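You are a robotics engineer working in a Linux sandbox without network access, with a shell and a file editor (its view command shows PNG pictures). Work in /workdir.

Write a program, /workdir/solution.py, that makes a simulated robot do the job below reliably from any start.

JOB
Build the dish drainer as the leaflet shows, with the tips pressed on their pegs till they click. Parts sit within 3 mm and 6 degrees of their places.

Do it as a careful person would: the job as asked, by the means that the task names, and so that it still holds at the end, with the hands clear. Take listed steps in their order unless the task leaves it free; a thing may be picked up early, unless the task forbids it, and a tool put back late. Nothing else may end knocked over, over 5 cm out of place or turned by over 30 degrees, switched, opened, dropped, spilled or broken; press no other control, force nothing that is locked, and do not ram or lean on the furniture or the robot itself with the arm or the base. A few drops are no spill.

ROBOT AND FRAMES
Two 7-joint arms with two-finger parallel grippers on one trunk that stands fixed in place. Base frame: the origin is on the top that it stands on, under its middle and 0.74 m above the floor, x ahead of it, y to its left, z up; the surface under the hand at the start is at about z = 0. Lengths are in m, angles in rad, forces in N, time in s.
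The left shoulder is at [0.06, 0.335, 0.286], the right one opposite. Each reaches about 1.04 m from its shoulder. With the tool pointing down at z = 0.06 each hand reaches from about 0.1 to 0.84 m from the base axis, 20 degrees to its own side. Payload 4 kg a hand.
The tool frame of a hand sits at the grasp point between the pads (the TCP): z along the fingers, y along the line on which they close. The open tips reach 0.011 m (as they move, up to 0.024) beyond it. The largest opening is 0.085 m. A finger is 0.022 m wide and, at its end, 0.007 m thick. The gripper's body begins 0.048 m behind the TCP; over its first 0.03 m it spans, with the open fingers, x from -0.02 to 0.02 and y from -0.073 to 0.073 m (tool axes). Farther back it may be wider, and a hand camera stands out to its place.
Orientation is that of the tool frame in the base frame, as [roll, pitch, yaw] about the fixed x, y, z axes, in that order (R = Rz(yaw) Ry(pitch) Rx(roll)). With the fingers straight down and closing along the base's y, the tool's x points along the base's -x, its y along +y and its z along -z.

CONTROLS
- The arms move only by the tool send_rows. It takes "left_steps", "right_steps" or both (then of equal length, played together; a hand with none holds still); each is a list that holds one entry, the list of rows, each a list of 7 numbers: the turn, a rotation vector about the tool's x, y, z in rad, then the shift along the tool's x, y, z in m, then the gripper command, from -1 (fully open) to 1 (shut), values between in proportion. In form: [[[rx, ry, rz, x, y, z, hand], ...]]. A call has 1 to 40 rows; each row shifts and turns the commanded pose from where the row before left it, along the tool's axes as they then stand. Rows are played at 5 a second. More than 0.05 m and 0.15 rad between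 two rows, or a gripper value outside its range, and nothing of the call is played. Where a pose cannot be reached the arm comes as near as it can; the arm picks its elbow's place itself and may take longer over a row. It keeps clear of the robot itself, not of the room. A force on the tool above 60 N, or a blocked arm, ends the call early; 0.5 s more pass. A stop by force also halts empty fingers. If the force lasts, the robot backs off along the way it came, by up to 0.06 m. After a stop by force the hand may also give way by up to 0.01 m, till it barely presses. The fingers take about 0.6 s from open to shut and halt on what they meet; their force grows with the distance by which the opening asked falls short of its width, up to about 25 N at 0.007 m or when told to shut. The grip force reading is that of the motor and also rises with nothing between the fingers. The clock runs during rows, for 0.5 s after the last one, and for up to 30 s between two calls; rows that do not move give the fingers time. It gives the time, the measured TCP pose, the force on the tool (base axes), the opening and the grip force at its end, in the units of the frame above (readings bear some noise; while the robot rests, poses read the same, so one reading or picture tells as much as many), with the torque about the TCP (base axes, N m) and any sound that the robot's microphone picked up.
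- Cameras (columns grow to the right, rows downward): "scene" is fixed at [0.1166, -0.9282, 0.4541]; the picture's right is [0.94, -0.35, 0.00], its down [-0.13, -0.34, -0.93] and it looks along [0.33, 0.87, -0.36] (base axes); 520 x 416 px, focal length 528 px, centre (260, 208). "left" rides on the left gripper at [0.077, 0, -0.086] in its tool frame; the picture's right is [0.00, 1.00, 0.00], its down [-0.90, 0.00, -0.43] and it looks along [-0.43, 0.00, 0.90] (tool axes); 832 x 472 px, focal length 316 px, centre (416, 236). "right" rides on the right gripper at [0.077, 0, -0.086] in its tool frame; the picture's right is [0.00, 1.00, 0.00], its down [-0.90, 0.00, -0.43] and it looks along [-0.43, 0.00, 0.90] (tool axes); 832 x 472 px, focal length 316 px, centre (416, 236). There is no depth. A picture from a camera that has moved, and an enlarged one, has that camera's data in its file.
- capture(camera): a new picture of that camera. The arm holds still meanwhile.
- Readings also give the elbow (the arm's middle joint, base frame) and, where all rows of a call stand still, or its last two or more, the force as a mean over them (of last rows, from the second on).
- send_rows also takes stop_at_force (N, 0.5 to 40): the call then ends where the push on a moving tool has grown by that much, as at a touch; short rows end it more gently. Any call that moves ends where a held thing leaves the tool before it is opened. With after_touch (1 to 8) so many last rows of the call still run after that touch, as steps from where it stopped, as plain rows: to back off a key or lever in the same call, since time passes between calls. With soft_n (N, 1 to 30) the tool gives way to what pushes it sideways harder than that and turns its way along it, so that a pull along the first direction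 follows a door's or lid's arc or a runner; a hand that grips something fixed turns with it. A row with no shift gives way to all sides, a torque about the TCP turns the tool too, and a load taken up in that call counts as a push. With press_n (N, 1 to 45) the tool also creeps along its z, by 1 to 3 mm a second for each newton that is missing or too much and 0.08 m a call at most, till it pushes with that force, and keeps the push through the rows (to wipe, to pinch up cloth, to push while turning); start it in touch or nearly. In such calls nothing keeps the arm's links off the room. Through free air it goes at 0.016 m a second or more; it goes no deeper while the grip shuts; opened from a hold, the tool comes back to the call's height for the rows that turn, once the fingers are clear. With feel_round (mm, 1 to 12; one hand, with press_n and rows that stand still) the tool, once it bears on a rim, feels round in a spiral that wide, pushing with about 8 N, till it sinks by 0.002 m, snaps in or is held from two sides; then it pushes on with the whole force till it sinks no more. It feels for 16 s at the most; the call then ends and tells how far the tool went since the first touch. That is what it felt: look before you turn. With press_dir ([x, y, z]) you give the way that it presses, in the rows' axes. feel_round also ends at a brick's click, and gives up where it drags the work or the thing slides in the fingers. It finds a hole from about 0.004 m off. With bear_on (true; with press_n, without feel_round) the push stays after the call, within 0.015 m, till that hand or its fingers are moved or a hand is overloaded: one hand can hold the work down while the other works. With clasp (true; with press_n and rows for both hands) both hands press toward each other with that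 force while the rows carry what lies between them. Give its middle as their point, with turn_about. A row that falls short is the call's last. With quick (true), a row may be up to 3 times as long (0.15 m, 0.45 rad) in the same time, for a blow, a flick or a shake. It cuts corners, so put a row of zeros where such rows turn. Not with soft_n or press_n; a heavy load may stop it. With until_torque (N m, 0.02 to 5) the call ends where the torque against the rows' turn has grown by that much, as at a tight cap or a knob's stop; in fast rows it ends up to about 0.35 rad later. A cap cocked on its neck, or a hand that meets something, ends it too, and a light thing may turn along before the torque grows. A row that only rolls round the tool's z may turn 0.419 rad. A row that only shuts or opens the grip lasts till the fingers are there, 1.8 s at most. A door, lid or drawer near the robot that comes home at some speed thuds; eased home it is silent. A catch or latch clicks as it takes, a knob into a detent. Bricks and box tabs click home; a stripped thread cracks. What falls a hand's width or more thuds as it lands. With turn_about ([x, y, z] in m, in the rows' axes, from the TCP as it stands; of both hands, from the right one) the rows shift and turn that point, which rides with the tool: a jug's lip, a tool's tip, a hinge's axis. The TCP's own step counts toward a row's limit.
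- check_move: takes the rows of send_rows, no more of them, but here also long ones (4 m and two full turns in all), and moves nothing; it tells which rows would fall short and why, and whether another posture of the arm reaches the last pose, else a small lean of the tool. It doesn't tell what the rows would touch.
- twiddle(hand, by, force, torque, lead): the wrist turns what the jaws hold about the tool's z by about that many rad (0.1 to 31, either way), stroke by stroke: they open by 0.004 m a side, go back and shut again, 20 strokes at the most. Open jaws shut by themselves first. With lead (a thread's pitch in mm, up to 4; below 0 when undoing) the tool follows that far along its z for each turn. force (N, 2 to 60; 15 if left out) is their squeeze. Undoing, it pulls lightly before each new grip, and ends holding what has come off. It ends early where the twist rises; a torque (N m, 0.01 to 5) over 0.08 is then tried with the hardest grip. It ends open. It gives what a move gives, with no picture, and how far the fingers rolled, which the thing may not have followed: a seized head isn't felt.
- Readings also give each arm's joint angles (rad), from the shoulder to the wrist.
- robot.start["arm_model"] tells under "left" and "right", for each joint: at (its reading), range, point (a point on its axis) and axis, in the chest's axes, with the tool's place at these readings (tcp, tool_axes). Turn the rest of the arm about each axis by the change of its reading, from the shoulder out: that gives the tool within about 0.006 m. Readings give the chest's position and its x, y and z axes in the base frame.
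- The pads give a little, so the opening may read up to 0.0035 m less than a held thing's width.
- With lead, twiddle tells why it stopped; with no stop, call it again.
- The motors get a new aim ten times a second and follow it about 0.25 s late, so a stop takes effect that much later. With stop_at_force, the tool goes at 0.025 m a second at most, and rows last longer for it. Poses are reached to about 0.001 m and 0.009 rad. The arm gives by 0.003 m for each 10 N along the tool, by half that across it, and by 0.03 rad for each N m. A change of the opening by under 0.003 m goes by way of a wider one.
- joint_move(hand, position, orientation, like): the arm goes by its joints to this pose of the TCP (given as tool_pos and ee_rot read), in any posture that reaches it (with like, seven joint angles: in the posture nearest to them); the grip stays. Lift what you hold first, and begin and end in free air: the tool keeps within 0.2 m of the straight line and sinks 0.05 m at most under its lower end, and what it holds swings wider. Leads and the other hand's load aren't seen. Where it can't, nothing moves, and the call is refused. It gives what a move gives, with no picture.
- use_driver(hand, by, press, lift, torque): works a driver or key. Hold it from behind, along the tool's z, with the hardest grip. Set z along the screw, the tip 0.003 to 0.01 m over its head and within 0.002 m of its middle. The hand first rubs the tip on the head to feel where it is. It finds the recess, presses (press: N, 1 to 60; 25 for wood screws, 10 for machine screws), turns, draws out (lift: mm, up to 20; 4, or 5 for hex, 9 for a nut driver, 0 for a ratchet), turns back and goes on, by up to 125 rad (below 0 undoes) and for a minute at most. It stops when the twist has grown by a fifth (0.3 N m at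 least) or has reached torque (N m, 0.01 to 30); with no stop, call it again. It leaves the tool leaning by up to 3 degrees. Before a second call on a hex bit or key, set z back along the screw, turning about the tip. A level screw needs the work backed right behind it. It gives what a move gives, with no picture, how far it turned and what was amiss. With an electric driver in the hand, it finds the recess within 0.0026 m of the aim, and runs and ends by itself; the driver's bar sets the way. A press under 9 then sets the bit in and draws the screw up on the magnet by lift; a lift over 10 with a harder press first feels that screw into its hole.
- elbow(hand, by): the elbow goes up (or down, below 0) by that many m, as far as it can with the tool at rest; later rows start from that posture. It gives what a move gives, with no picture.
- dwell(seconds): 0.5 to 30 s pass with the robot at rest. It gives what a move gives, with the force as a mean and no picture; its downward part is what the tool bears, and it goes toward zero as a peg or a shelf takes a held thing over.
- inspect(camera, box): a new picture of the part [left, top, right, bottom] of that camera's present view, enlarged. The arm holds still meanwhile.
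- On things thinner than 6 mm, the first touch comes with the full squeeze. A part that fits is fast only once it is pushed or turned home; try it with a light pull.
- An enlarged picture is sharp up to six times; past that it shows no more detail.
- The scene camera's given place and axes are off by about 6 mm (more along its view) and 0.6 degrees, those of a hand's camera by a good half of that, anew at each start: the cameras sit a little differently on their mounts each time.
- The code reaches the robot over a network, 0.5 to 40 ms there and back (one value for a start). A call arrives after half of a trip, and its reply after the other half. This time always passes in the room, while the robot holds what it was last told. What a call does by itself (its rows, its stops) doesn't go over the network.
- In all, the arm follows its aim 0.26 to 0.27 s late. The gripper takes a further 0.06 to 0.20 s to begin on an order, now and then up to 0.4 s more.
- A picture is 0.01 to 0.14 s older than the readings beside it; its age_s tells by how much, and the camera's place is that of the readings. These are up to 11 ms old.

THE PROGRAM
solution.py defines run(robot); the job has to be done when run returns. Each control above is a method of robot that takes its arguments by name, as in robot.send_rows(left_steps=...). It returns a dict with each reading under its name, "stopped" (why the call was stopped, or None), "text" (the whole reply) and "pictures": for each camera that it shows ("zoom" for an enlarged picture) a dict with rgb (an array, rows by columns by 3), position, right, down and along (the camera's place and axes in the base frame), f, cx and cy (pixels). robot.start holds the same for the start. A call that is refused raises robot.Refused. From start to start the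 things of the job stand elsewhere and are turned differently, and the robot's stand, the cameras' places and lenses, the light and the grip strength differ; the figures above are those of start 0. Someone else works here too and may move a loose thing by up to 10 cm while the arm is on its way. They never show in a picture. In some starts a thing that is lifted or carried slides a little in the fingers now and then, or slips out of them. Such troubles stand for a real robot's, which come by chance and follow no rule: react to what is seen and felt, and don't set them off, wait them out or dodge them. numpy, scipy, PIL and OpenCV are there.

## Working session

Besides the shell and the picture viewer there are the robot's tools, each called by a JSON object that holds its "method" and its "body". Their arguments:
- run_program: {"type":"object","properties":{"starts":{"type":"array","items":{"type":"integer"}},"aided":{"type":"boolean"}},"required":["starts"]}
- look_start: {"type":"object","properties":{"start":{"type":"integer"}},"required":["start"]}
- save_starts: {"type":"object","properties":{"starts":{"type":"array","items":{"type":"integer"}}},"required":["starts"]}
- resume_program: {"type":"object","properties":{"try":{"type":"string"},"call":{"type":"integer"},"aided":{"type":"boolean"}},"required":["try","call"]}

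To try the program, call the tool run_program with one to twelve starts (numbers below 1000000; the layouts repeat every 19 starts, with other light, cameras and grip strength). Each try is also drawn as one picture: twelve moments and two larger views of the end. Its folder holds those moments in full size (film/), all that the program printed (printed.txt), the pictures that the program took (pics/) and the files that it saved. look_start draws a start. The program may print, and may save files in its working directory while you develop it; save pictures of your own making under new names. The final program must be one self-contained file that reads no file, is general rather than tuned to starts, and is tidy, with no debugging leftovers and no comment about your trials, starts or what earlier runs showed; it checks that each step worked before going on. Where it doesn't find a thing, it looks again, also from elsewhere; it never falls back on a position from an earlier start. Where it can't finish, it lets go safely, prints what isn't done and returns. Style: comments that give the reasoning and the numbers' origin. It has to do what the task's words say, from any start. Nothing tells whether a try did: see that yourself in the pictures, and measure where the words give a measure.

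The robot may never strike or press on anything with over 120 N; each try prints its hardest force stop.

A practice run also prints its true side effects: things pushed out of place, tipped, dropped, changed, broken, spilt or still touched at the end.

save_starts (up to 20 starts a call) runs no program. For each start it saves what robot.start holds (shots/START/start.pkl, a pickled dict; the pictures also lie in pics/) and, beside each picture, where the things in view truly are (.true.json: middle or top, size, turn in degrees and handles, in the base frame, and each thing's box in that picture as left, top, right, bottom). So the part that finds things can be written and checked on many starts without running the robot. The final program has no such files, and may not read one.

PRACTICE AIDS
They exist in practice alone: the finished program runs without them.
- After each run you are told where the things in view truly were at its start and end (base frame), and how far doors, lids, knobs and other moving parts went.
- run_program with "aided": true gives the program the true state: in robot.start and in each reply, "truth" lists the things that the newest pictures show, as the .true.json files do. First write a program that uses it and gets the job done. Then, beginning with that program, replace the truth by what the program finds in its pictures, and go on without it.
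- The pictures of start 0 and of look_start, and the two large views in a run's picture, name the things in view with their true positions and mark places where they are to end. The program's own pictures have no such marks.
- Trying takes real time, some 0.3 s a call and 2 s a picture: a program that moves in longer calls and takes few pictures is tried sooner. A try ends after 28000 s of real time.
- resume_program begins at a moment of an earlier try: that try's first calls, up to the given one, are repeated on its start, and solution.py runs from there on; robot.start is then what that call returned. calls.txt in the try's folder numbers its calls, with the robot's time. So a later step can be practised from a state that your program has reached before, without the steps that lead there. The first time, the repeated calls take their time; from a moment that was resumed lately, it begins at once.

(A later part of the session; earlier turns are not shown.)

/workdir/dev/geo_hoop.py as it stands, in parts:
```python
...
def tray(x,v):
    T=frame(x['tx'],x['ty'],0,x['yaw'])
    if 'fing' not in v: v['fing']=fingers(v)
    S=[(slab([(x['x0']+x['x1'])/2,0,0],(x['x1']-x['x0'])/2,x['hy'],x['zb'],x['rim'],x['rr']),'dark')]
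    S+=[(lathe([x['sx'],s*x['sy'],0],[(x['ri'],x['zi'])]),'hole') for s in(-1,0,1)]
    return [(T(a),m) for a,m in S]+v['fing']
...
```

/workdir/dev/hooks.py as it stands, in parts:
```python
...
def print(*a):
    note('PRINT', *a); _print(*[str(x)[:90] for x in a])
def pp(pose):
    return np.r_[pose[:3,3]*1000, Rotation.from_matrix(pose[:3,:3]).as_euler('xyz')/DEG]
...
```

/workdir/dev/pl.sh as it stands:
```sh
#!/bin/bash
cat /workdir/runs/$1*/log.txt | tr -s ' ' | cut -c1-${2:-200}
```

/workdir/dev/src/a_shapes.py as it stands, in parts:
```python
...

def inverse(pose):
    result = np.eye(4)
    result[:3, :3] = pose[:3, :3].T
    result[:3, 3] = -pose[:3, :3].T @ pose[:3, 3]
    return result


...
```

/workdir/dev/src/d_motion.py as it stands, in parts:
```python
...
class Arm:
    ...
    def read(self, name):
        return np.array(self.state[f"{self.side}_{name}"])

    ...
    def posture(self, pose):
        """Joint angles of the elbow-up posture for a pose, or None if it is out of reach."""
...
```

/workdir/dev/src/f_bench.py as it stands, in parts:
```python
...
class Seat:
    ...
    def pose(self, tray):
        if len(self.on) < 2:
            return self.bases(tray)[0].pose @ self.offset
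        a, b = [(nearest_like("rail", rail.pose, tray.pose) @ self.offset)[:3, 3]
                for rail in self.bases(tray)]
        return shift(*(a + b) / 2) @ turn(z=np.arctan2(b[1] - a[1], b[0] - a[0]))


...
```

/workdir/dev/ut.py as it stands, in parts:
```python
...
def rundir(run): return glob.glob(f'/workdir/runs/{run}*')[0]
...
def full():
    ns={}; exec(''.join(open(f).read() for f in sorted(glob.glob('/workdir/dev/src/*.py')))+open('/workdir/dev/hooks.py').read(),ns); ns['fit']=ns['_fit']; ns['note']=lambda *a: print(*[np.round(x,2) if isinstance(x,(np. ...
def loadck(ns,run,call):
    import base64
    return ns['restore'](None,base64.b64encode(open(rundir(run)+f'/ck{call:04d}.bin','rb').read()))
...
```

```bash
cd /workdir; cat dev/src/c_find.py; cat dev/ut.py
```

```text
# ---------------------------------------------------------------------------------------------
# Finding things that rest on a level face, by trying their outlines everywhere
# ---------------------------------------------------------------------------------------------

BEARINGS, SLANTS, SLANT_STEP = 16, 6, 12 * DEG  # the directions from which outlines are kept
EDGE_WAYS = 16
# Ratios of colours don't change with light and shade. For each look, the mix of the logarithms of
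# red, green and blue that drops by about 1 where one leaves it. Bare wire is too faint to search.
LIGHTER, DARKER = (0.6, 0.6, 0.3), (-0.4, -0.4, -0.2)
LOG_MIXES = {"teal": [(-1.4, 1.4, 0)], "wood": [(0.2, 2.0, -2.0)], "white": [LIGHTER],
             "brown": [(2.4, -2.4, 0), DARKER], "cup": [(6, 0, -6), LIGHTER], "hole": [DARKER],
             "sleeve": [LIGHTER, (4, 0, -4)], "dark": [(-0.6, -0.6, -0.6)]}
LOOKS = list(LOG_MIXES)
# The ranges of log(red / green) and log(green / blue) that a look has under any of the casts.
PALE = ((-0.15, 0.22), (-0.12, 0.3))
HUES = {"teal": ((-9, -0.27), (-0.2, 9)), "wood": ((-0.05, 0.36), (0.27, 9)),
        "brown": ((0.05, 9), (-9, 9)), "white": PALE, "sleeve": PALE, "cup": PALE}
UNSEEN = 255
SURE, LIKELY = 0.65, 0.42  # clarities: chance finds stay under the one, true ones over the other


def has_hue(look, logarithms):
    ratios = -np.diff(logarithms, axis=-1)
    low, high = np.transpose(HUES.get(look, ((-9, 9), (-9, 9))))
    return ((ratios > low) & (ratios < high)).all(-1)


def logarithms_of(view):
    """The 15 grey levels that are added keep the grain of dark spots from counting."""
    return np.log(cv2.GaussianBlur(view.rgb, (0, 0), 0.9) + 15)


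def resting(kind, pose):
    """The thing, turned as in `pose`, resting on z = 0 with its middle over the origin."""
    thing = Thing(kind, pose, [solid for solid in SHAPES[kind] if solid.look])
    return shift(*-thing.middle()[:2], -thing.corners()[:, 2].min()) @ pose


@functools.lru_cache(maxsize=None)
def outlines_of(kind, roll, pitch):
    """A resting thing's pose and its outline from every direction: its points, their outward
    normals and their looks, each indexed by direction and point."""
    thing = Thing(kind, resting(kind, turn(roll * DEG, pitch * DEG)),
                  [solid for solid in SHAPES[kind] if solid.look])
    middle = thing.middle()
    focal = 60 / np.linalg.norm(thing.corners() - middle, axis=1).max()
    count = 80 if kind.startswith("full") else 40
    table = []
    for slant, bearing in itertools.product(range(SLANTS), range(BEARINGS)):
        eye = (shift(*middle) @ turn(z=2 * np.pi * bearing / BEARINGS) @ turn(y=slant * SLANT_STEP)
               @ shift(z=0.6) @ HAND_DOWN)
        picture = dict(zip(("right", "down", "along", "position"), eye[:3].T),
                       rgb=np.zeros((200, 200, 3)), f=0.6 * focal, cx=100, cy=100)
        found = outline(View(picture, Lens(), eye, 0), thing, [], 2)
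        rows = np.vstack([np.c_[points, normals @ eye[:3, :2].T, [LOOKS.index(look)] * len(points)]
                          for look, (points, normals) in found.items() if look in LOOKS])
        table.append(rows[np.linspace(0, len(rows) - 1, count).astype(int)])
    table = np.array(table, np.float32)
    return thing.pose, table[..., :3], table[..., 3:6], table[..., 6].astype(int)


def painted(view, patches, values, border):
    """A picture in which each shadow, widened by `border` pixels, has its value; the greater
    value wins."""
    picture = np.zeros(view.rgb.shape[:2], np.float32)
    for value, shadow in sorted(zip(values, patches), key=lambda entry: entry[0]):
        cv2.fillConvexPoly(picture, shadow.pixels.clip(-2e4, 2e4).astype(np.int32), float(value))
    return cv2.dilate(picture, np.ones((2 * border + 1,) * 2, np.uint8))


def edge_maps(view, looks, slack, cover):
    """For each look and each way that an edge can face: how clear (0 to 100) such an edge is
    within `slack` pixels, at half the picture's size. What `cover` hides is UNSEEN."""
    width, height = view.size // 2
    halved = np.s_[:2 * height:2, :2 * width:2]
    maps = np.zeros((len(LOOKS), EDGE_WAYS, height, width), np.uint8)
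    patch = np.ones((2 * slack + 1, 2 * slack + 1), np.uint8)
    logarithms = logarithms_of(view)
    for look, mix in [(look, mix) for look in looks for mix in LOG_MIXES[LOOKS[look]]]:
        level = logarithms @ np.float32(mix)
        slope, way = cv2.cartToPolar(*[cv2.Sobel(level, -1, *axis, scale=-1 / 8)
                                       for axis in ((1, 0), (0, 1))])
        clear = (100 * np.clip((slope - 0.05) / 0.12, 0, 1)).astype(np.uint8)
        clear *= cv2.dilate(np.uint8(has_hue(LOOKS[look], logarithms)), np.ones((3, 3), np.uint8))
        way = (way * (EDGE_WAYS / (2 * np.pi))).astype(np.uint8) % EDGE_WAYS
        for k in range(EDGE_WAYS):
            facing = (way == k) | (way == (k - 1) % EDGE_WAYS)
            maps[look, k] = np.maximum(maps[look, k], cv2.dilate(clear * facing, patch)[halved])
    hidden = painted(view, shadows(view, cover + [view.fingers]), itertools.repeat(1), 2)[halved]
    hidden[[0, -1]] = hidden[:, [0, -1]] = 1
    maps[looks] |= np.uint8(hidden * UNSEEN)
    return maps


def likely_poses(kind, views, cover, area, floor=0.0, tipped=(0, 0)):
    """Tries a thing, tipped by these degrees about its x and y, at all places and turns in an
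    area (two corners). Yields the poses at which its outline finds most edges, the best first."""
    rest, points, normals, looks = outlines_of(kind, *tipped)
    radius = np.hypot(points[..., 0], points[..., 1]).max()
    step = 4 * MM + radius / 30
    count = 1 if kind in ROUND_KINDS else int(np.ceil(2 * radius / step))
    symmetric = kind in ("rail", "cup", "tip") and not any(tipped)
    yaws = np.arange(count if symmetric else 2 * count) * np.pi / count
    grid = np.mgrid[area[0][0]:area[1][0]:step, area[0][1]:area[1][1]:step]
    places = np.c_[grid.reshape(2, -1).T, np.full(grid[0].size, floor)]
    middles = places + points[..., 2].mean() * UP
    clear, seen = np.zeros((2, len(yaws), len(places)), np.float32)
    for view in views:
        inside = np.flatnonzero(view.shows(view.project(middles), -40))
        if not len(inside):
            continue
        camera = view.camera
        slack = round(0.8 * step / view.pixel_size(middles[inside].mean(0)))
        maps = edge_maps(view, np.unique(looks), max(slack, 2), cover)
        rays = camera[:3, 3] - middles[inside]
        slants = np.arctan2(np.hypot(rays[:, 0], rays[:, 1]), rays[:, 2]) / SLANT_STEP
        slants = slants.round().clip(0, SLANTS - 1).astype(int)
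        origins = apply(inverse(camera), places[inside]).astype(np.float32)
        for k, yaw in enumerate(yaws):
            bearings = (np.arctan2(rays[:, 1], rays[:, 0]) - yaw) * BEARINGS / (2 * np.pi)
            which = slants * BEARINGS + bearings.round().astype(int) % BEARINGS
            to_camera = (turn(z=-yaw) @ camera)[:3, :3].astype(np.float32)
            facing = normals @ to_camera
            ways = np.arctan2(facing[..., 1], facing[..., 0]) * EDGE_WAYS / (2 * np.pi)
            x, y, z = [(points @ to_camera[:, axis])[which] + origins[:, axis, None]
                       for axis in range(3)]
            scale = np.float32(view.focal / 2) / np.maximum(z, 0.01)
            column, row = [np.int32((along * scale + np.float32(centre / 2 + 0.5)).clip(0, size - 1))
                           for along, centre, size in zip((x, y), view.centre, view.size // 2)]
            layer = np.int32(looks * EDGE_WAYS + ways.round().astype(int) % EDGE_WAYS)
            values = maps.ravel()[(layer[which] * maps.shape[2] + row) * maps.shape[3] + column]
            unseen = (values == UNSEEN).sum(1)
            clear[k, inside] += values.sum(1) - UNSEEN * unseen
            seen[k, inside] += looks.shape[1] - unseen
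    # Half an outline's worth of doubt keeps a pose that is nearly all hidden from winning.
    scores = (clear / 100 / (seen + looks.shape[1] / 2)).reshape(len(yaws), *grid[0].shape)
    peaks = np.flatnonzero(scores == maximum_filter(scores, (3, 5, 5), mode="wrap"))
    for peak in peaks[np.argsort(-scores.ravel()[peaks])]:
        k, place = divmod(peak, len(places))
        yield shift(*places[place]) @ turn(z=yaws[k]) @ rest


def clarity(thing, views, others):
    """How well the colours drop across the thing's outline: 1 at best, 0 by chance. What is
    hidden of the outline counts a little against it."""
    total, seen, whole = 0.0, 10, 0
    for view in views:
        gap = max(1.7, 0.7 * MM / view.pixel_size(thing.middle()))
        whole += sum(len(points) for look, (points, _) in outline(view, thing, [], gap).items()
                     if look in LOG_MIXES)
        cover = cover_of(view, thing, others)
        for look, (points, normals) in outline(view, thing, cover, gap).items():
            if look in LOG_MIXES:
                sides = view.project(points)[:, None] + normals[:, None] * [[-gap], [gap]]
                inside, outside = np.log(view.colours(sides) + 15).swapaxes(0, 1)
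                drop = ((inside - outside) @ np.transpose(LOG_MIXES[look])).max(1)
                drop = np.clip(drop / 0.4, -1, has_hue(look, inside))
                # The short ends of a long thing are all that tells where it is along its length.
                rarity = (normals @ np.linalg.inv(normals.T @ normals / len(normals)
                                                  + 0.1 * np.eye(2)) * normals).sum(1)
                total += drop @ rarity / rarity.mean()
                seen += len(drop)
    return total / max(seen, 0.6 * whole)


def open_views(thing, views):
    """The three nearest views in which the fingers don't hide the thing's middle."""
    middle = thing.middle()[None]
    free = [view for view in views if view.shows(view.project(middle), 10)[0] and not any(
        shadow.covers(view.project(middle), 0)[0] for shadow in shadows(view, [view.fingers]))]
    return sorted(free, key=lambda view: np.linalg.norm(view.camera[:3, 3] - middle))[:3]


def refit(thing, views, others, doubt_mm):
    """Fits a thing that rests as it is believed to, and gives its clarity then. Hoops and
    dividers may lean a little in their slots."""
    views = open_views(thing, views) or views
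    sway = 3 if thing.kind.endswith(("hoop", "divider")) and lean(thing.pose) < 0.2 else 0
    spin = 0 if thing.kind in ROUND_KINDS and abs(thing.pose[2, 2]) > 0.9 else doubt_mm
    foot = shift(*thing.middle()[:2], thing.corners()[:, 2].min()) @ turn(z=heading(thing.pose))
    thing.pose = fit(thing, views, others, spread_of(doubt_mm, doubt_mm, 0.3, sway, 0, spin),
                     doubt_mm * MM, foot)[0]
    return clarity(thing, views, others)


def is_gone(thing, views, others):
    """Whether the views show that a thing is not at its pose. For one that is, the share of its
    outline on edges and its clarity add up to over 1.1. Under 25 mm of outline tell nothing."""
    others = [other for other in others if other is not thing]
    pose, share, length = fit(thing, views, others, spread_of(1.5, 1.5, 0.5, 1, 1, 1))
    value = share + clarity(Thing(thing.kind, pose), views, others)
    note('    there?', pp(inverse(thing.pose) @ pose), share, value - share, length, views[0].number, '!!' if value < 1.1 else '')  # LOG
    return length > 0.025 and value < 1


def overlaps(thing, others):
    """Whether a tenth of the thing's core would be inside the table or other things."""
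    points = apply(thing.pose, np.vstack([0.6 * solid.surface + 0.4 * solid.centre
                                          for solid in thing.shape if solid.look != "hole"]))
    inside = points[:, 2] < -MM
    for other in others:
        local = apply(inverse(other.pose), points)
        for solid in other.shape:
            if solid.look != "hole" and (np.abs(local - solid.centre) < solid.radius).all(1).any():
                inside |= (local @ solid.planes[:, :3].T + solid.planes[:, 3]).max(1) < 0
    return inside.mean() > 0.1


def find_upright(kind, count, views, others, area, least=LIKELY):
    """Up to `count` things of a kind on the table, besides the others that are known."""
    found = []
    for pose in itertools.islice(likely_poses(kind, views, others, area), 2 * count + 3):
        thing = Thing(kind, pose)
        if not overlaps(thing, [other for value, other in found if value > SURE]):
            found.append((refit(thing, views, others, 7), thing))
    chosen = []
    for value, thing in sorted(found, key=lambda entry: -entry[0]):
        if not overlaps(thing, others + chosen): thing.value = value  # LOG
        if len(chosen) < count and value > least and not overlaps(thing, others + chosen):
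            chosen.append(thing)
    note('  found', kind, *['(%d %d %d | %d %d %d) %.2f' % (*pp(t.pose), t.value) for _, t in sorted(found, key=lambda entry: -entry[0]) if hasattr(t, 'value')][:count + 1])  # LOG
    return chosen


def area_round(point, margin):
    return point[:2] - margin, point[:2] + margin


# ---------------------------------------------------------------------------------------------
# Finding a part that may lie any way: where the views agree on its colour
# ---------------------------------------------------------------------------------------------

VOXEL = 3 * MM
# The coloured body of each part: its look, its thickness in mm, and a frame in its middle with
# the z along its length.
BODIES = {"rail": ("wood", 22, shift(z=11 * MM) @ turn(y=np.pi / 2)),
          "low hoop": ("sleeve", 12, shift(z=70 * MM) @ turn(y=np.pi / 2)),
          "tall hoop": ("teal", 12, shift(z=105 * MM) @ turn(y=np.pi / 2)),
          "peg": ("wood", 12, shift(z=46 * MM)), "tip": ("teal", 20, shift(z=10 * MM)),
          "divider": ("teal", 0, shift(z=46 * MM)), "cup": ("cup", 50, shift(z=40 * MM))}


def disc(width):
    return cv2.getStructuringElement(cv2.MORPH_ELLIPSE, (int(width) | 1,) * 2)


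def colour_votes(view, kind, known, pixel):
    """For each pixel: whether it shows the part's colour where no known thing does, and the
    height over which the part can't be on that ray."""
    look, thickness, _ = BODIES[kind]
    logarithms = logarithms_of(view)
    coloured = has_hue(look, logarithms)
    if look == "sleeve":  # the table is pale too, but a sleeve stands out as lighter and warmer
        level = logarithms @ np.float32([3, 0, -2])
        coloured &= cv2.morphologyEx(level, cv2.MORPH_TOPHAT, disc(0.03 / pixel)) > 0.17
    patches = [s for s in shadows(view, known + [view.fingers]) if s.solid.look != "hole"]
    alike = [s for s in patches if HUES.get(s.solid.look) == HUES[look]]
    alike += shadows(view, [thing for thing in known if thing.kind in ("leaflet", "robot")])
    explained = painted(view, alike, itertools.repeat(1), round(2.5 * MM / pixel)) > 0
    fresh = cv2.morphologyEx(np.uint8(coloured & ~explained), cv2.MORPH_OPEN,
                             disc(0.4 * thickness * MM / pixel))
    tops = painted(view, patches, [apply(s.pose, s.solid.points)[:, 2].max() for s in patches], 1)
    tops[(cv2.dilate(np.uint8(coloured), disc(3 * MM / pixel + 1)) > 0) | explained] = 1
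    return fresh, tops


def blobs(kind, views, known, area):
    """Clouds of the places that two views show in the part's colour and that no view sees
    through, the best supported first: (points, weights)."""
    xs, ys = [np.arange(low, high, VOXEL) for low, high in zip(*area)]
    heights = np.arange(VOXEL / 2, 0.15, VOXEL)
    votes, vetoes = np.zeros((2, len(heights), len(ys), len(xs)), np.uint8)
    for view in views:
        pixel = (view.camera[2, 3] - 0.03) / view.focal
        fresh, tops = colour_votes(view, kind, known, pixel)
        optics = np.c_[view.focal * np.eye(3, 2), np.r_[view.centre, 1]]
        for k, height in enumerate(heights):
            plane = [[VOXEL, 0, xs[0]], [0, VOXEL, ys[0]], [0, 0, height], [0, 0, 1]]
            warp = functools.partial(
                cv2.warpPerspective, M=optics @ inverse(view.camera)[:3] @ plane,
                dsize=(len(xs), len(ys)), flags=cv2.INTER_NEAREST | cv2.WARP_INVERSE_MAP)
            votes[k] += warp(fresh)
            vetoes[k] += warp(tops, borderValue=1) < height
    labels, _ = label(votes >= 2 + 2 * vetoes, np.ones((3, 3, 3)))
    z, y, x = np.nonzero(labels)
    points, weights = np.c_[xs[x], ys[y], heights[z]], votes[z, y, x] ** 2.0
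    labels = labels[z, y, x]
    support = np.bincount(labels, weights)
    return [(points[labels == k], weights[labels == k]) for k in np.argsort(-support)[:4]
            if support[k] > 60]


def poses_in_blob(kind, points, weights):
    """The poses of a part that put its body along a blob."""
    middle = np.average(points, 0, weights)
    if kind == "tip":
        turns = [np.eye(4), HAND_DOWN] + [turn(z=k * np.pi / 4) @ turn(y=np.pi / 2) for k in range(8)]
    else:
        axis = np.linalg.eigh(np.cov(points.T, aweights=weights))[1][:, -1]
        along = turn(z=np.arctan2(axis[1], axis[0])) @ turn(y=np.arccos(axis[2]))
        if kind == "peg":
            turns = [along, along @ HAND_DOWN]
        else:  # a hoop's legs may point any way round its sleeve; the others are alike half round
            spins = np.arange(0, 360 if kind.endswith("hoop") else 180, 15) * DEG
            turns = [along @ turn(z=spin) for spin in spins]
    return [shift(*middle) @ pose @ inverse(BODIES[kind][2]) for pose in turns]


def guesses(kind, views, known, area):
    """Where a missing part may be, the likeliest place first: for each, a list of poses. The cup
    is too much like the table for blobs, but it always comes to rest on one of its flat faces."""
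    if kind != "cup":
        return [poses_in_blob(kind, *blob) for blob in blobs(kind, views, known, area)]
    tall = [thing for thing in known if thing.kind != "tray"]
    things = [Thing(kind, pose) for tipped in ((0, 0), (90, 0), (180, 0), (0, 90))
              for floor in (0, 0.02)
              for pose in itertools.islice(likely_poses(kind, views, tall, area, floor, tipped), 2)]
    things.sort(key=lambda thing: -refit(thing, views, known, 7))
    return [[other.pose for other in things if np.linalg.norm(other.middle() - thing.middle()) < 0.05]
            for thing in things[:4]]


def settle_on(kind, poses, views, known):
    """Fits a part freely from these poses. Gives how well the best fit shows (0 to 1), and it."""
    body = BODIES[kind][2]
    spread = spread_of(4, 4, 8, 12, 12, 0 if kind in ROUND_KINDS else 10)
    solid = [thing for thing in known if not thing.kind.endswith("holder")]
    poses = [pose for pose in poses if Thing(kind, pose).corners()[:, 2].min() > -0.025] or poses
    for _ in range(2):
        pose, share, _ = best_fit(kind, poses, views, known, spread, body)
        # A blob's middle is off where a part of it is hidden.
        poses = [pose @ about(body, shift(z=along * MM)) for along in (0, -8, 8, -18, 18)]
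    thing = Thing(kind, pose)
    note('    settle', kind, pp(pose), share, clarity(thing, views, known), 'low', thing.corners()[:, 2].min() * 1000, overlaps(thing, solid), [v.number for v in views])  # LOG
    value = 0 if overlaps(thing, solid) else (share + clarity(thing, views, known)) / 2
    thing.pose = shift(z=max(-thing.corners()[:, 2].min(), 0)) @ pose
    return value, thing
import pickle,numpy as np,glob,cv2
from PIL import Image
def ld(run,n):
    return pickle.load(open(glob.glob(f'/workdir/runs/{run}*/{n}.pkl')[0],'rb'))
def sheet(ims,name,cols=2,scale=1):
    ims=[np.ascontiguousarray(i) for i in ims]
    h=max(i.shape[0] for i in ims); w=max(i.shape[1] for i in ims)
    ims=[np.pad(i,((0,h-i.shape[0]),(0,w-i.shape[1]),(0,0))) for i in ims]
    while len(ims)%cols: ims.append(np.zeros_like(ims[0]))
    im=np.vstack([np.hstack(ims[i:i+cols]) for i in range(0,len(ims),cols)])
    if scale!=1: im=cv2.resize(im,None,fx=scale,fy=scale,interpolation=cv2.INTER_AREA)
    Image.fromarray(im).save(f'/workdir/tmp/{name}.png')
def back(p,uv,z):
    d=p['along']+p['right']*(uv[0]-p['cx'])/p['f']+p['down']*(uv[1]-p['cy'])/p['f']
    return p['position']+d*(z-p['position'][2])/d[2]
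def lib(*parts):
    ns={}
    exec(''.join(open(f).read() for f in sorted(glob.glob('/workdir/dev/src/*.py')) if not parts or f.split('/')[-1][0] in parts),ns)
    return ns
def loadview(ns,path,cal=True):
    d=pickle.load(open(path,'rb')); v=ns['View'].__new__(ns['View'])
    v.rgb=cv2.imdecode(d['jpg'],1).astype(np.float32); v.size=np.array(v.rgb.shape[1::-1]); v.stated=d['stated']; v.stated_focal=d['f']; v.centre=d['centre']
    v.lens=ns['Lens']()
    if cal: v.lens.offset=d['offset']; v.lens.scale=d['scale']
    v.tool=d['tool']; v.fingers=ns['Thing']('fingers',v.tool,ns['finger_shape'](round(d['opening']*1000))); v.slopes={}; v.side=d['side']; v.tag=d['tag']; v.opening=d['opening']
    return v
def overlay(ns,v,things,others=(),fingers=False):
    im=v.rgb.astype(np.uint8).copy()
    for t in things:
        cover=ns['shadows'](v,[o for o in list(things)+list(others) if o is not t]+[v.fingers])
        for look,(P,n) in ns['outline'](v,t,cover,3).items():
            for q in v.project(P): im[int(round(q[1])),int(round(q[0]))]=(255,0,0)
    if fingers:
        for s in ns['shadows'](v,[v.fingers]): cv2.polylines(im,[s.pixels.clip(-5000,5000).astype(np.int32)],True,(0,255,0))
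    return im
def rundir(run): return glob.glob(f'/workdir/runs/{run}*')[0]
def fits(run):
    f=open(rundir(run)+'/fits.pkl','rb'); out=[]
    while True:
        try: out.append(pickle.load(f))
        except EOFError: return out
def view(ns,run,n): return loadview(ns,rundir(run)+f'/v{n:03d}.pkl')
def shown(ns,run,n,size=(700,420),F=None):
    v=view(ns,run,n); fs=[f for f in (F or fits(run)) if f['views']==[n]]
    T=ns['Thing']; im=overlay(ns,v,[T(f['kind'],f['result'][0]) for f in fs],[T(*o) for o in fs[0]['others'] if o[0]!='robot' and o[0] not in [f['kind'] for f in fs]] if fs else [])
    k=min(size[0]/im.shape[1],size[1]/im.shape[0])
    return cv2.resize(im,None,fx=k,fy=k,interpolation=cv2.INTER_AREA)
def full():
    ns={}; exec(''.join(open(f).read() for f in sorted(glob.glob('/workdir/dev/src/*.py')))+open('/workdir/dev/hooks.py').read(),ns); ns['fit']=ns['_fit']; ns['note']=lambda *a: print(*[np.round(x,2) if isinstance(x,(np.ndarray,float)) else x for x in a]); return ns
def loadck(ns,run,call):
    import base64
    return ns['restore'](None,base64.b64encode(open(rundir(run)+f'/ck{call:04d}.bin','rb').read()))
def crop(ns,r,n,kind,half=0.04,size=(480,400),F=None,which=0,draw=False,gamma=1):
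    v=view(ns,r,n); F=[f for f in (F or fits(r)) if f['views']==[n] and f['kind']==kind]
    T=ns['Thing']; t=T(kind,F[which]['start']); p=v.project(t.middle()); s=half/v.pixel_size(t.middle()); k=size[0]/2/s
    M=np.float32([[k,0,size[0]/2-p[0]*k],[0,k,size[1]/2-p[1]*k]])
    im=cv2.warpAffine((255*(v.rgb/255)**gamma).astype(np.uint8),M,size,flags=cv2.INTER_CUBIC)
    if draw:
        t=T(kind,F[which]['result'][0]) if draw==2 else t
        for look,(P,nn) in ns['outline'](v,t,ns['cover_of'](v,t,[T(*o) for o in F[which]['others'] if o[0]!='robot' and not (o[0]==kind and np.abs(o[1]-t.pose)[:3,3].max()<.015)]),1.5).items():
            for q in v.project(P)@M[:,:2].T+M[:,2]: cv2.circle(im,(int(q[0]),int(q[1])),1,(255,0,0),-1)
    return im
```

```bash
cd /workdir; ls runs | tail -15; for d in runs/019*; do echo $d $(wc -l < $d/log.txt) $(tail -1 $d/calls.txt | cut -c1-80) $(grep CHECKPOINT $d/log.txt | tail -1); done
```

```text
017_start115
017_start116
018_start0
019_start117
019_start118
019_start119
019_start120
019_start121
019_start122
019_start123
019_start124
019_start125
019_start126
019_start127
019_start128
runs/019_start117 1085 6029 13420.3 s send_rows CHECKPOINT 6018 inspect real 17512
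runs/019_start118 575 2272 4188.5 s send_rows CHECKPOINT 2270 trouble real 5324
runs/019_start119 358 756 1369.1 s send_rows CHECKPOINT 724 trouble real 2035
runs/019_start120 313 503 813.4 s send_rows CHECKPOINT 457 trouble real 1273
runs/019_start121 382 750 1344.0 s send_rows CHECKPOINT 737 inspect real 1920
runs/019_start122 424 951 1651.0 s send_rows CHECKPOINT 949 trouble real 2610
runs/019_start123 312 534 921.2 s send_rows CHECKPOINT 522 inspect real 1408
runs/019_start124 425 872 1543.1 s send_rows CHECKPOINT 870 trouble real 2258
runs/019_start125 734 3084 5739.0 s send_rows CHECKPOINT 3052 trouble real 7322
runs/019_start126 343 525 970.9 s send_rows CHECKPOINT 525 trouble real 1989
runs/019_start127 389 744 1351.0 s send_rows CHECKPOINT 731 inspect real 1958
runs/019_start128 1054 5803 10611.9 s send_rows CHECKPOINT 5791 trouble real 13156
```

```bash
cd /workdir; dev/pl.sh 019_start124 170 | sed -n '295,345p'
```

```text
 drainer [-0.1 -0.36 0.4 ] 0.65 3.65 
 drainer [ 0.19 0.39 -0.16] 0.59 3.59 
 drainer [0.84 0.41 0.2 ] 0.47 2.99 
 placed rail 1 [ 0.29 0.85 0.08 3.17 0.03 -0. ] miss 0.47 0.75 1.26 
 there? [ 1.99 -0.03 0. 1.31 0.39 0.15] 0.55 0.72 1.19 102 
 placed rail 2 [-0.51 2.13 1.04 1.23 -0.18 -0.11] miss 2.13 0.64 1.19 
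 there? [ 2.37 0.67 0.37 -0.94 0.26 0.02] 0.58 0.48 1.22 102 !!
 placed hoop 4 [-0.56 0.48 0.14 -0.56 -0.34 0.96] miss 1.37 0.91 0.92 
 there? [-0.02 0.25 0.03 0.2 -0.01 0.02] 0.9 0.88 0.92 102 
 placed hoop 3 [-0.74 0.77 -0. -0.22 -0.2 0.83] miss 1.48 0.91 1.04 
 there? [-0.13 0.23 -0.01 0.13 0.08 -0. ] 0.91 0.97 1.04 102 
 placed hoop 2 [-0. 0.98 -0.1 -0.26 -0.01 0.89] miss 1.45 0.86 1.08 
 there? [ 0.04 0.33 -0.04 0.19 -0.02 0.03] 0.86 0.98 1.09 102 
 placed hoop 1 [-0.67 0.77 0.2 -0.51 -0.05 1.03] miss 1.86 0.82 1.23 
 there? [-0.06 0.3 0.03 0.16 0.05 -0.03] 0.84 0.96 1.23 102 
 placed hoop 5 [ 0.11 -0.51 0.09 0.38 0.18 0.94] miss 0.99 0.9 0.9 
 there? [-0.02 -0.29 0.02 -0.23 0.06 0. ] 0.9 0.91 0.9 102 
 placed peg 1 [ 0.31 -0.35 0.33 0.6 0.07 0. ] miss 1.26 0.95 0.09 
 there? [-0.4 -0.45 0.02 -0.12 -0.15 -0.01] 0.69 0.48 0.09 102 
 placed peg 2 [ 0.25 -0.42 0.36 0.93 0.07 0. ] miss 1.32 0.9 0.08 
 there? [ 0.28 -0.26 0.02 0.02 0.04 0. ] 0.71 0.4 0.08 102 
 placed peg 3 [-0.17 -0.88 0.35 1.1 -0.19 0.72] miss 1.66 0.9 0.09 
 there? [ 0.02 -0.3 0.01 0.09 -0.02 0.01] 0.7 0.43 0.09 102 
 placed cup [-0.31 0.56 2.32 0.13 0.03 0.39] miss 1.36 0.69 1.74 
 there? [-2.69 1.54 0.88 -1.77 -0.67 -0.38] 0.51 0.53 1.56 102 !!
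 placed divider 1 [ 0.64 -0.32 1.21 1.1 -0.06 -0.07] miss 1.32 0.37 0.21 
 there? [ 0.16 0.87 0.1 -0.55 0.09 0.37] 0.48 -0.0 0.12 102 !!
 placed divider 1 [-0.23 1.4 2.5 2.19 -0.13 0.57] miss 1.28 0.5 0.35 
 there? [-0.33 -0.3 -0.06 0.45 -0.38 0.44] 0.34 0.16 0.33 105 !!
PRINT divider 1: it is not in its seat
CHECKPOINT 504 trouble real 1514
 settle divider [ 396.48 -248.69 32.83 -3.82 36.8 88.42] 0.28 0.2 low 21.79 False [111, 112, 113]
 settle divider [ 392.03 -204.11 104.19 179.97 0.87 -88.94] 0.68 0.62 low 11.94 False [120, 121, 122]
 placed divider 1 [ 2.62 2.65 0.75 0.06 -0.69 0.58] miss 3.62 0.76 0.32 !!
 there? [-0.01 -0. 0. -0. 0.01 -0. ] 0.76 0.65 0.32 123 
 correcting right 1.15 0.02
PRINT divider 1: the right arm fell short of its pose
CHECKPOINT 573 trouble real 1657
 placed divider 1 [ 2.5 2.66 0.86 0.02 -0.5 0.49] miss 3.72 0.72 0.32 !!
 there? [-0.01 -0. 0. -0. 0.01 0. ] 0.72 0.63 0.32 126 
 correcting right 1.15 0.02
PRINT divider 1: the right arm fell short of its pose
CHECKPOINT 587 trouble real 1685
 placed divider 1 [ 2.68 2.59 0.94 0.03 -0.73 0.62] miss 3.7 0.75 0.32 !!
 there? [ 0.01 0. 0. 0. -0.01 -0. ] 0.75 0.59 0.32 129 
 correcting right 1.15 0.02
PRINT divider 1: the right arm fell short of its pose
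CHECKPOINT 600 trouble real 1710
 placed divider 1 [ 2.52 2.69 0.78 0. -0.46 0.46] miss 3.75 0.61 0.32 !!
 there? [-0.01 -0. -0. -0. 0.01 0. ] 0.61 0.58 0.32 132 
 correcting right 1.15 0.02
```

```bash
cd /workdir; dev/pl.sh 019_start125 170 | sed -n '262,305p'; echo; dev/pl.sh 019_start126 170 | sed -n '300,325p'
```

```text
 held [ 1.71 0.45 0.96 -0.03 0.6 -0. ] 0.82 0.07 84 
 drainer [-0.42 -0.32 0.14] 0.82 2.25 
 held [ 0.06 0.11 0.01 -0.1 -0.16 0. ] 0.8 0.07 85 
 base peg [-0.06 0.58 -0. ] 0.99 0.09
 sink 9 3 -> [ 0.84 -1.09 10.22] [-0.7 -0.3 0.6]
 sink 0 4 -> [ 0.24 -0.39 5.92] [-0.2 0.3 0. ]
 heard snap
 sink -8 10 -> [0.09 0.8 0.21] [-0.4 0.7 1.7]
CHECKPOINT 429 cup real 1270
cup
 grip right cost 0.4 site [ 0. 23.5 68. ] 15.0 0.0 [ 340.97 -564.33 77.5 180. 0. -27.75] [ 414.92 -228.35 86.09 180. -0. 0.02] 731.1
 pre-pick [ 0.1 0.44 0.19 -0. -0. -0.07]
 there? [ 0.07 -0.11 0.08 -0.09 -0.13 -0. ] 0.95 0.85 0.74 86 
 there? [-0.01 -0.17 0.46 -0.13 -0.16 -0.03] 0.88 0.89 0.64 87 
 closed 2.8 25.0 [-1. -0.8 0. ] [-0.54 -0.63 0.62]
 held [-0.45 0.58 1. 0.07 -0.14 -0.01] 0.95 0.56 88 
 drainer [-0.07 0.31 0.13] 0.61 1.42 
 held [-0.03 -0.01 0.15 -0.04 0.04 -0.02] 0.95 0.58 89 
 base tray [-0.1 -0.48 -0.03] 0.98 0.1
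 sink 6 3 -> [0.08 0.59 6.99] [ 0.3 0.7 -0.4]
 sink 3 5 -> [-0.99 0.74 2.54] [ 0.8 -1.8 -1.1]
 sink -2 2.5 -> [-1.05 -0.36 0.84] [ 0. -0.4 0.6]
 placed cup [ 0.97 0.52 1.07 0.43 -0.2 0.02] miss 1.16 0.95 0.85 
 there? [-0.74 -0.05 1.06 0.04 0.08 0.03] 0.94 0.86 0.85 90 
CHECKPOINT 454 divider 1 real 1330
divider 1
 grip right cost 0.33 site [ 0. 0. 80.] 16.0 0.0 [ 476.46 -299.5 97.6 -179.1 0. 102.64] [ 392.72 -205.6 100.81 180. 0. 90.11] 768.5
 pre-pick [ 0.07 -0.52 0.01 -0.94 -0. 0.15]
 there? [-0.01 -0.01 0.02 -0. 0. -0.02] 0.91 0.79 0.12 91 
 there? [ 0.35 0.2 0.01 0.08 -0.06 0.22] 0.93 0.69 0.17 92 
 closed 4.3 25.8 [-0.6 0.1 0.6] [-1.01 1.35 -0.28]
PRINT divider 1: the right arm fell short of its pose
CHECKPOINT 466 trouble real 1353
 held [-0.38 0.37 -0.11 -0.33 1.55 -0.08] 0.66 0.14 93 
 sink -2 3 -> [-1.21 -0.64 15.56] [-0.2 -0.2 1.3]
 settle divider [ 473.88 -305.2 7.96 -2.19 0.18 -76.72] 0.87 0.79 low 7.84 False [97, 98, 99]
 grip right cost 0.35 site [ 0. 0. 80.] 16.0 0.0 [ 433.75 -308.92 97.58 -178.85 0. 102.67] [ 392.72 -205.6 100.81 180. 0. 90.11] 827.8
 pre-pick [ 0.35 -2.86 -0.04 -1.66 -0. 0.52]
 there? [ 0.01 0.01 -0.01 0.01 -0.01 -0.03] 0.97 0.77 0.12 100 
 there? [ 0.31 0.25 0.09 0.2 -0. 0.09] 0.94 0.69 0.17 101 
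 closed 4.1 26.2 [-0.2 0. -0.8] [-1.15 -0. 2.19]
PRINT divider 1: the right arm fell short of its pose
CHECKPOINT 509 trouble real 1435
 held [ 0.36 0.42 0.63 -0.11 -0.62 -0.08] 0.78 0.14 102 

PRINT rail 1: there is none that a hand can get at
CHECKPOINT 483 trouble real 1552
PRINT rail 1: there is none that a hand can get at
CHECKPOINT 483 trouble real 1579
PRINT rail 1: there is none that a hand can get at
CHECKPOINT 483 trouble real 1606
PRINT rail 1: there is none that a hand can get at
CHECKPOINT 483 trouble real 1652
PRINT rail 1: there is none that a hand can get at
CHECKPOINT 483 trouble real 1695
PRINT rail 1: there is none that a hand can get at
CHECKPOINT 483 trouble real 1730
 placed rail 2 [0.64 2.53 0.73 4.43 0.85 0.13] miss 2.0 0.6 0.98 
 there? [ 0.3 0.95 0.08 -0. 0.27 -0.18] 0.3 0.24 1.04 102 !!
 grip left cost 15.55 site [-72. 0. 14.] 34.0 0.0 [ 365.94 167.19 37.5 -180. 45. 89.88] [ 366.44 168.11 37.5 -180. 45. 89.96] 793.1
PRINT rail 2: the left arm fell short of its pose
CHECKPOINT 489 trouble real 1773
 grip left cost 15.69 site [-72. 0. 14.] 34.0 0.0 [ 365.94 167.19 37.5 -180. 45. 89.88] [ 366.74 168.61 37.5 -180. 45. 89.71] 840.8
PRINT rail 2: the left arm fell short of its pose
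CHECKPOINT 493 trouble real 1800
 grip left cost 15.69 site [-72. 0. 14.] 34.0 0.0 [ 365.94 167.19 37.5 -180. 45. 89.88] [ 366.74 168.61 37.5 -180. 45. 89.71] 858.0
PRINT rail 2: the left arm fell short of its pose
CHECKPOINT 497 trouble real 1827
 grip left cost 15.69 site [-72. 0. 14.] 34.0 0.0 [ 365.94 167.19 37.5 -180. 45. 89.88] [ 366.74 168.61 37.5 -180. 45. 89.71] 875.0
PRINT rail 2: the left arm fell short of its pose
CHECKPOINT 501 trouble real 1858
```

```bash
cd /workdir; ls runs/019_start125 | grep -v '^v\|^ck' ; sed -n '458,470p' runs/019_start125/calls.txt | cut -c1-200; cat > tmp/t20.py <<'E'
import sys; sys.path.insert(0,'/workdir/dev')
from ut import *
ns=full(); globals().update({k:v for k,v in ns.items() if not k.startswith('__')})
for run,call in [('019_start125',466),('019_start125',509),('019_start124',573),('019_start126',489),('019_start126',493)]:
    j=loadck(ns,run,call)
    for a in j.arms:
        if a.failed:
            print(run,call,a.side,'pose',pp(a.pose).round(1),'goal',pp(a.failed[-1]).round(1),'joints',a.read('joint angles'),'posture',np.round(a.posture(a.failed[-1]),2),'force',a.read('force'))
            print(j.state['text'][:600])
E
python tmp/t20.py
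```

```text
calls.txt
film
film.png
fits.pkl
log.txt
pics
printed.txt
solution.py
458 775.6 s inspect
459 776.9 s send_rows
460 779.6 s send_rows
461 779.6 s inspect
462 781.1 s send_rows
463 783.0 s send_rows
464 783.8 s send_rows
465 783.9 s check_move
466 786.4 s send_rows
467 786.5 s check_move
468 789.1 s send_rows
469 789.1 s capture
470 790.5 s send_rows
PRINT 019_start125 466 right pose [ 390.7 -204.8  216.4 -179.8   -0.1   90.1] goal [ 392.7 -204.1  217.   180.     0.    90.1] joints [-0.04  0.25 -0.48  1.92  0.14  1.01  1.07] posture [0.37 0.23 0.   1.91 0.   1.   1.2 ] force [ 0.8  0.4 -0.1]
019_start125 466 right pose [ 390.7 -204.8  216.4 -179.8   -0.1   90.1] goal [ 392.7 -204.1  217.   180.     0.    90.1] joints [-0.037  0.253 -0.482  1.915  0.136  1.007  1.066] posture [0.37 0.23 0.   1.91 0.   1.   1.2 ] force [ 0.8  0.4 -0.1]
PRINT clock: 786.4
left_tool_pos: [0.3603, 0.454, 0.3592]
left_ee_rot: [-3.138, -0.441, -1.573]
left_force: [-0.3, 0.4, -0.1]
left_mean force: [-0.09, -0.05, 0.21]
left_wrist_torque: [0.01, 0.03, -0.01]
left_opening: 0.0188
left_grip_force: 0.1
left_joint angles: [-1.068, 0.237, -0.459, 1.543, -0.257, 1.641, 2.194]
left_elbow: [0.1007, 0.4166, 0.6983]
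right_tool_pos: [0.3907, -0.2048, 0.2164]
right_ee_rot: [-3.138, -0.002, 1.572]
right_force: [0.8, 0.4, -0.1]
right_mean force: [-0.16, 0.42, -0.15]
right_wrist_torque: [0.0, -0.03, 0.0]
right_opening: 0.0043
right_grip_force: 26.4
right_joint angles: 
clock: 786.4
left_tool_pos: [0.3603, 0.454, 0.3592]
left_ee_rot: [-3.138, -0.441, -1.573]

PRINT 019_start125 509 right pose [ 391.2 -204.   220.3  179.6   -0.1   90.2] goal [ 392.7 -205.3  219.4  180.     0.    90.1] joints [-0.24  0.29 -0.74  1.91  0.23  1.02  0.96] posture [0.37 0.23 0.   1.91 0.   1.01 1.21] force [ 0.3 -1.   0.7]
019_start125 509 right pose [ 391.2 -204.   220.3  179.6   -0.1   90.2] goal [ 392.7 -205.3  219.4  180.     0.    90.1] joints [-0.236  0.288 -0.745  1.909  0.232  1.023  0.963] posture [0.37 0.23 0.   1.91 0.   1.01 1.21] force [ 0.3 -1.   0.7]
PRINT clock: 846.7
left_tool_pos: [0.3603, 0.454, 0.3592]
left_ee_rot: [-3.138, -0.441, -1.573]
left_force: [0.2, 0.4, -0.6]
left_mean force: [-0.08, 0.05, 0.0]
left_wrist_torque: [0.05, 0.0, -0.03]
left_opening: 0.0188
left_grip_force: 0.0
left_joint angles: [-1.068, 0.237, -0.459, 1.543, -0.257, 1.641, 2.194]
left_elbow: [0.1007, 0.4166, 0.6983]
right_tool_pos: [0.3912, -0.204, 0.2203]
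right_ee_rot: [3.135, -0.002, 1.574]
right_force: [0.3, -1.0, 0.7]
right_mean force: [-0.08, 0.24, -0.65]
right_wrist_torque: [-0.04, 0.0, -0.01]
right_opening: 0.0041
right_grip_force: 25.6
right_joint angles: [-0.
clock: 846.7
left_tool_pos: [0.3603, 0.454, 0.3592]
left_ee_rot: [-3.138, -0.441, -1.573]

PRINT 019_start124 573 right pose [ 393.2 -205.3  198.4 -179.8   -0.2   90.6] goal [ 393.4 -204.8  148.7 -180.     0.    90.3] joints [ 0.03  0.27 -0.39  1.95  0.12  0.95  1.09] posture [0.36 0.35 0.   2.03 0.   0.78 1.21] force [-0.6  0.  -0.3]
019_start124 573 right pose [ 393.2 -205.3  198.4 -179.8   -0.2   90.6] goal [ 393.4 -204.8  148.7 -180.     0.    90.3] joints [ 0.033  0.274 -0.394  1.946  0.124  0.946  1.094] posture [0.36 0.35 0.   2.03 0.   0.78 1.21] force [-0.6  0.  -0.3]
PRINT clock: 994.6
left_tool_pos: [0.3594, 0.4497, 0.3603]
left_ee_rot: [3.14, -0.449, -1.569]
left_force: [-1.2, -0.1, 0.1]
left_wrist_torque: [0.0, 0.0, -0.03]
left_opening: 0.0851
left_grip_force: 0.1
left_joint angles: [-1.028, 0.227, -0.408, 1.548, -0.272, 1.651, 2.201]
left_elbow: [0.1017, 0.4117, 0.698]
right_tool_pos: [0.3932, -0.2053, 0.1984]
right_ee_rot: [-3.138, -0.003, 1.581]
right_force: [-0.6, 0.0, -0.3]
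right_wrist_torque: [0.0, 0.0, -0.01]
right_opening: 0.0156
right_grip_force: 0.1
right_joint angles: [0.033, 0.274, -0.394, 1.946, 0.124, 0.946, 1.094]
right_elbow: [0.1733, -0.3312,
clock: 994.6
left_tool_pos: [0.3594, 0.4497, 0.3603]
left_ee_rot: [3.14, -0.449, -1.569]
l
PRINT 019_start126 489 left pose [ 366.1  253.3  120.1 -179.8   45.    90.1] goal [ 366.   217.1   84.5 -180.    45.    89.9] joints [-0.07  0.63  0.5   2.23 -1.03  1.21 -0.19] posture [-0.32  0.72  0.    2.27 -1.12  0.89 -0.13] force [-0.3  0.2  0. ]
019_start126 489 left pose [ 366.1  253.3  120.1 -179.8   45.    90.1] goal [ 366.   217.1   84.5 -180.    45.    89.9] joints [-0.07   0.628  0.504  2.229 -1.026  1.206 -0.188] posture [-0.32  0.72  0.    2.27 -1.12  0.89 -0.13] force [-0.3  0.2  0. ]
PRINT clock: 840.8
left_tool_pos: [0.3661, 0.2533, 0.1201]
left_ee_rot: [-3.138, 0.785, 1.572]
left_force: [-0.3, 0.2, 0.0]
left_wrist_torque: [-0.01, 0.0, 0.02]
left_opening: 0.0344
left_grip_force: 0.0
left_joint angles: [-0.07, 0.628, 0.504, 2.229, -1.026, 1.206, -0.188]
left_elbow: [0.3081, 0.3532, 0.6222]
right_tool_pos: [0.3582, -0.4523, 0.3573]
right_ee_rot: [3.138, -0.45, 1.572]
right_force: [0.6, 0.0, 0.0]
right_wrist_torque: [0.0, 0.02, 0.0]
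right_opening: 0.0846
right_grip_force: 0.0
right_joint angles: [-0.469, 0.202, 0.307, 1.574, -0.38, 1.695, 2.367]
right_elbow: [0.1327, -0.3745, 0.69
clock: 840.8
left_tool_pos: [0.3661, 0.2533, 0.1201]
left_ee_rot: [-3.138, 0.785, 1.572]
l
PRINT 019_start126 493 left pose [365.4 252.1 120.4 180.   45.   89.9] goal [ 366.   217.1   84.5 -180.    45.    89.9] joints [-0.06  0.63  0.52  2.23 -1.03  1.21 -0.18] posture [-0.32  0.72  0.    2.27 -1.12  0.89 -0.13] force [ 0.4  0.1 -0.2]
019_start126 493 left pose [365.4 252.1 120.4 180.   45.   89.9] goal [ 366.   217.1   84.5 -180.    45.    89.9] joints [-0.059  0.628  0.515  2.234 -1.03   1.208 -0.182] posture [-0.32  0.72  0.    2.27 -1.12  0.89 -0.13] force [ 0.4  0.1 -0.2]
PRINT clock: 858.0
left_tool_pos: [0.3654, 0.2521, 0.1204]
left_ee_rot: [-3.142, 0.785, 1.569]
left_force: [0.4, 0.1, -0.2]
left_wrist_torque: [0.0, 0.01, 0.01]
left_opening: 0.0344
left_grip_force: 0.1
left_joint angles: [-0.059, 0.628, 0.515, 2.234, -1.03, 1.208, -0.182]
left_elbow: [0.3091, 0.3517, 0.6232]
right_tool_pos: [0.3582, -0.4523, 0.3573]
right_ee_rot: [3.138, -0.45, 1.572]
right_force: [-1.1, -0.3, 0.6]
right_wrist_torque: [0.02, -0.02, 0.02]
right_opening: 0.0846
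right_grip_force: 0.0
right_joint angles: [-0.469, 0.202, 0.307, 1.574, -0.38, 1.695, 2.367]
right_elbow: [0.1327, -0.3745, 
clock: 858.0
left_tool_pos: [0.3654, 0.2521, 0.1204]
left_ee_rot: [-3.142, 0.785, 1.569]
l
```

```bash
cd /workdir; cat > tmp/t21.py <<'E'
import sys; sys.path.insert(0,'/workdir/dev')
from ut import *
import os
ns=full(); globals().update({k:v for k,v in ns.items() if not k.startswith('__') and k!='print'})
for run in ['019_start125','019_start124','019_start120','019_start126']:
    out=[]
    for f in sorted(glob.glob(rundir(run)+'/ck*.bin'))[:24]:
        j=loadck(ns,run,int(f[-8:-4]))
        R=j.tray.pose[:3,:3]; out.append('%s:%.0e'%(f[-8:-4],np.abs(R@R.T-np.eye(3)).max()))
    print(run,*out)
E
python tmp/t21.py
```

```text
019_start125 0052:9e-16 0079:1e-14 0104:5e-14 0133:2e-13 0158:1e-12 0195:6e-12 0228:2e-10 0280:1e-07 0306:5e-07 0332:2e-06 0357:1e-05 0382:6e-05 0407:3e-04 0429:1e-03 0454:7e-03 0466:7e-03 0509:7e-03 0552:7e-03 0595:7e-03 0636:7e-03 0677:7e-03 0720:7e-03 0761:7e-03 0804:7e-03
019_start124 0052:2e-16 0075:1e-15 0104:7e-15 0133:4e-14 0157:2e-13 0183:9e-13 0207:5e-12 0241:1e-10 0268:6e-10 0292:3e-09 0315:1e-08 0324:1e-08 0366:7e-08 0391:4e-07 0415:2e-06 0439:9e-06 0461:5e-05 0484:2e-04 0504:3e-02 0573:3e-02 0587:3e-02 0600:3e-02 0613:3e-02 0626:3e-02
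019_start120 0052:9e-16 0074:4e-15 0097:2e-14 0122:1e-13 0147:6e-13 0171:3e-12 0197:1e-11 0222:7e-11 0249:3e-10 0271:2e-09 0294:9e-09 0316:4e-08 0340:2e-07 0366:1e-06 0390:5e-06 0413:3e-05 0437:1e-04 0457:2e-02
019_start126 0052:2e-15 0078:2e-14 0086:2e-14 0130:1e-13 0154:7e-13 0185:2e-11 0210:8e-11 0235:4e-10 0258:2e-09 0285:1e-08 0308:5e-08 0332:3e-07 0358:1e-06 0380:7e-06 0404:3e-05 0426:2e-04 0448:8e-04 0473:4e-03 0483:1e-01 0489:1e-01 0493:1e-01 0497:1e-01 0501:1e-01 0505:1e-01
```

```bash
cd /workdir; python - <<'E'
import re
p='dev/src/a_shapes.py'; s=open(p).read()
s=s.replace('''def inverse(pose):
    result = np.eye(4)
    result[:3, :3] = pose[:3, :3].T
    result[:3, 3] = -pose[:3, :3].T @ pose[:3, 3]
    return result
''','''def inverse(pose):
    """Transposing instead would let rounding errors multiply as poses are updated."""
    return np.linalg.inv(pose)
''')
open(p,'w').write(s)
E
cat runs/019*/log.txt | grep 'by joints' | tr -d '[]' | awk '{printf "%.1f %.1f\n", ($6<0?-$6:$6), ($8<0?-$8:$8)}' | sort | uniq -c | sort -k2,2n -k3,3n | awk '{printf "%s:(%s,%s) ", $1,$2,$3}'; echo; for r in 121 127 124; do echo == $r; dev/pl.sh 019_start$r 170 | grep -B5 -m2 'not between'; done
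```

```text
1:(0.1,0.2) 4:(0.1,1.8) 3:(0.1,1.9) 1:(0.3,1.8) 19:(0.9,0.0) 4:(0.9,0.1) 10:(0.9,0.2) 9:(0.9,0.3) 32:(0.9,0.4) 44:(0.9,0.5) 25:(0.9,0.6) 18:(0.9,0.7) 4:(1.0,-0.0) 12:(1.0,0.0) 9:(1.0,0.1) 4:(1.0,0.2) 8:(1.0,0.3) 20:(1.0,0.4) 60:(1.0,0.5) 45:(1.0,0.6) 53:(1.0,0.7) 1:(1.0,0.9) 1:(1.1,0.1) 3:(1.1,0.2) 3:(1.1,0.4) 14:(1.1,0.5) 44:(1.1,0.6) 135:(1.1,0.7) 2:(1.1,0.8) 1:(1.1,0.9) 1:(1.2,0.1) 1:(1.2,0.2) 2:(1.2,0.3) 1:(1.2,0.4) 8:(1.2,0.5) 9:(1.2,0.6) 9:(1.2,0.7) 7:(1.2,0.8) 1:(1.3,0.0) 2:(1.3,0.4) 2:(1.3,0.5) 1:(1.3,0.6) 4:(1.3,0.7) 9:(1.3,0.8) 3:(1.3,0.9) 1:(1.4,0.6) 2:(1.4,0.7) 4:(1.4,0.8) 1:(1.4,0.9) 1:(1.4,1.0) 1:(1.7,0.5) 3:(1.9,0.9) 1:(1.9,1.3) 1:(1.9,1.4) 1:(2.0,0.9) 
== 121
tip 2
 grip right cost 1.84 site [ 0. 0. 12.] 33.0 0.0 [ 226.3 -210.38 28.54 -180. 15. 45. ] [410.65 -44.23 122.68 180. 15. 150.03] 541.1
 pre-pick [-0.11 -0.51 -0.14 0. -0. 0. ]
 there? [ 0.21 -0.02 -0.11 -0.03 -0.71 0.09] 0.91 0.9 0.08 70 
 there? [-0.39 0.03 0.21 0. -0.03 -0.04] 0.58 0.42 0.08 71 !!
PRINT tip 2: it is not between the fingers
--
tip 3
 grip right cost 2.72 site [ 0. 0. 12.] 33.0 0.0 [ 229.05 -322. 29.05 -180. 30. 30. ] [ 347.16 -45.31 123.19 -180. 30. 165.22] 627.3
 pre-pick [ 0. -0.63 -0.04 0. -0. 0. ]
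 there? [-0.1 -0. 0.04 0. -0.06 0.04] 0.81 0.85 0.08 82 
 there? [-0.42 0.05 -0.07 -0.02 0.01 -0.03] 0.59 0.37 0.08 83 !!
PRINT tip 3: it is not between the fingers
== 127
tip 2
 grip right cost 1.58 site [ 0. 0. 12.] 33.0 0.0 [ 255.56 -201.67 28.55 -180. 15. 60. ] [ 411.21 -241.85 122.66 -180. 15. 120.02] 545.4
 pre-pick [ 0.14 -0.87 -0.15 0. -0. -0. ]
 there? [ 0.16 0.03 -0.13 0.18 -0.38 0.01] 0.87 0.86 0.08 70 
 there? [ 0.1 0.13 -0.08 -0.06 -0.04 -0.01] 0.52 0.33 0.08 71 !!
PRINT tip 2: it is not between the fingers
--
tip 3
 grip right cost 1.82 site [ 0. 0. 12.] 33.0 0.0 [ 254.36 -201.07 28.77 178.74 16.56 59.66] [ 355.37 -243.17 122.66 180. 15. 29.85] 636.8
 pre-pick [-0.57 -0.1 -0.15 -0. -0. 0. ]
 there? [ 0.28 -0.1 -0.23 -0.57 -0.37 0.06] 0.86 0.86 0.08 82 
 there? [-0.01 0.13 -0.19 -0.3 0.09 0.01] 0.52 0.3 0.08 83 !!
PRINT tip 3: it is not between the fingers
== 124
tip 1
 grip right cost 0.22 site [ 0. 0. 12.] 33.0 0.0 [ 396.65 -387.24 26.43 180. 0. 75. ] [ 475.69 -146.39 120.66 -180. 0. 106.21] 556.8
 pre-pick [ 0.2 0.13 -0.06 -0. -0. -0. ]
 there? [ 0.04 -0.02 0.03 -0.12 -0.33 -0.01] 0.99 0.91 0.07 67 
 there? [0. 0. 0. 0. 0. 0.] 0.0 -0.01 0.08 68 !!
PRINT tip 1: it is not between the fingers
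```

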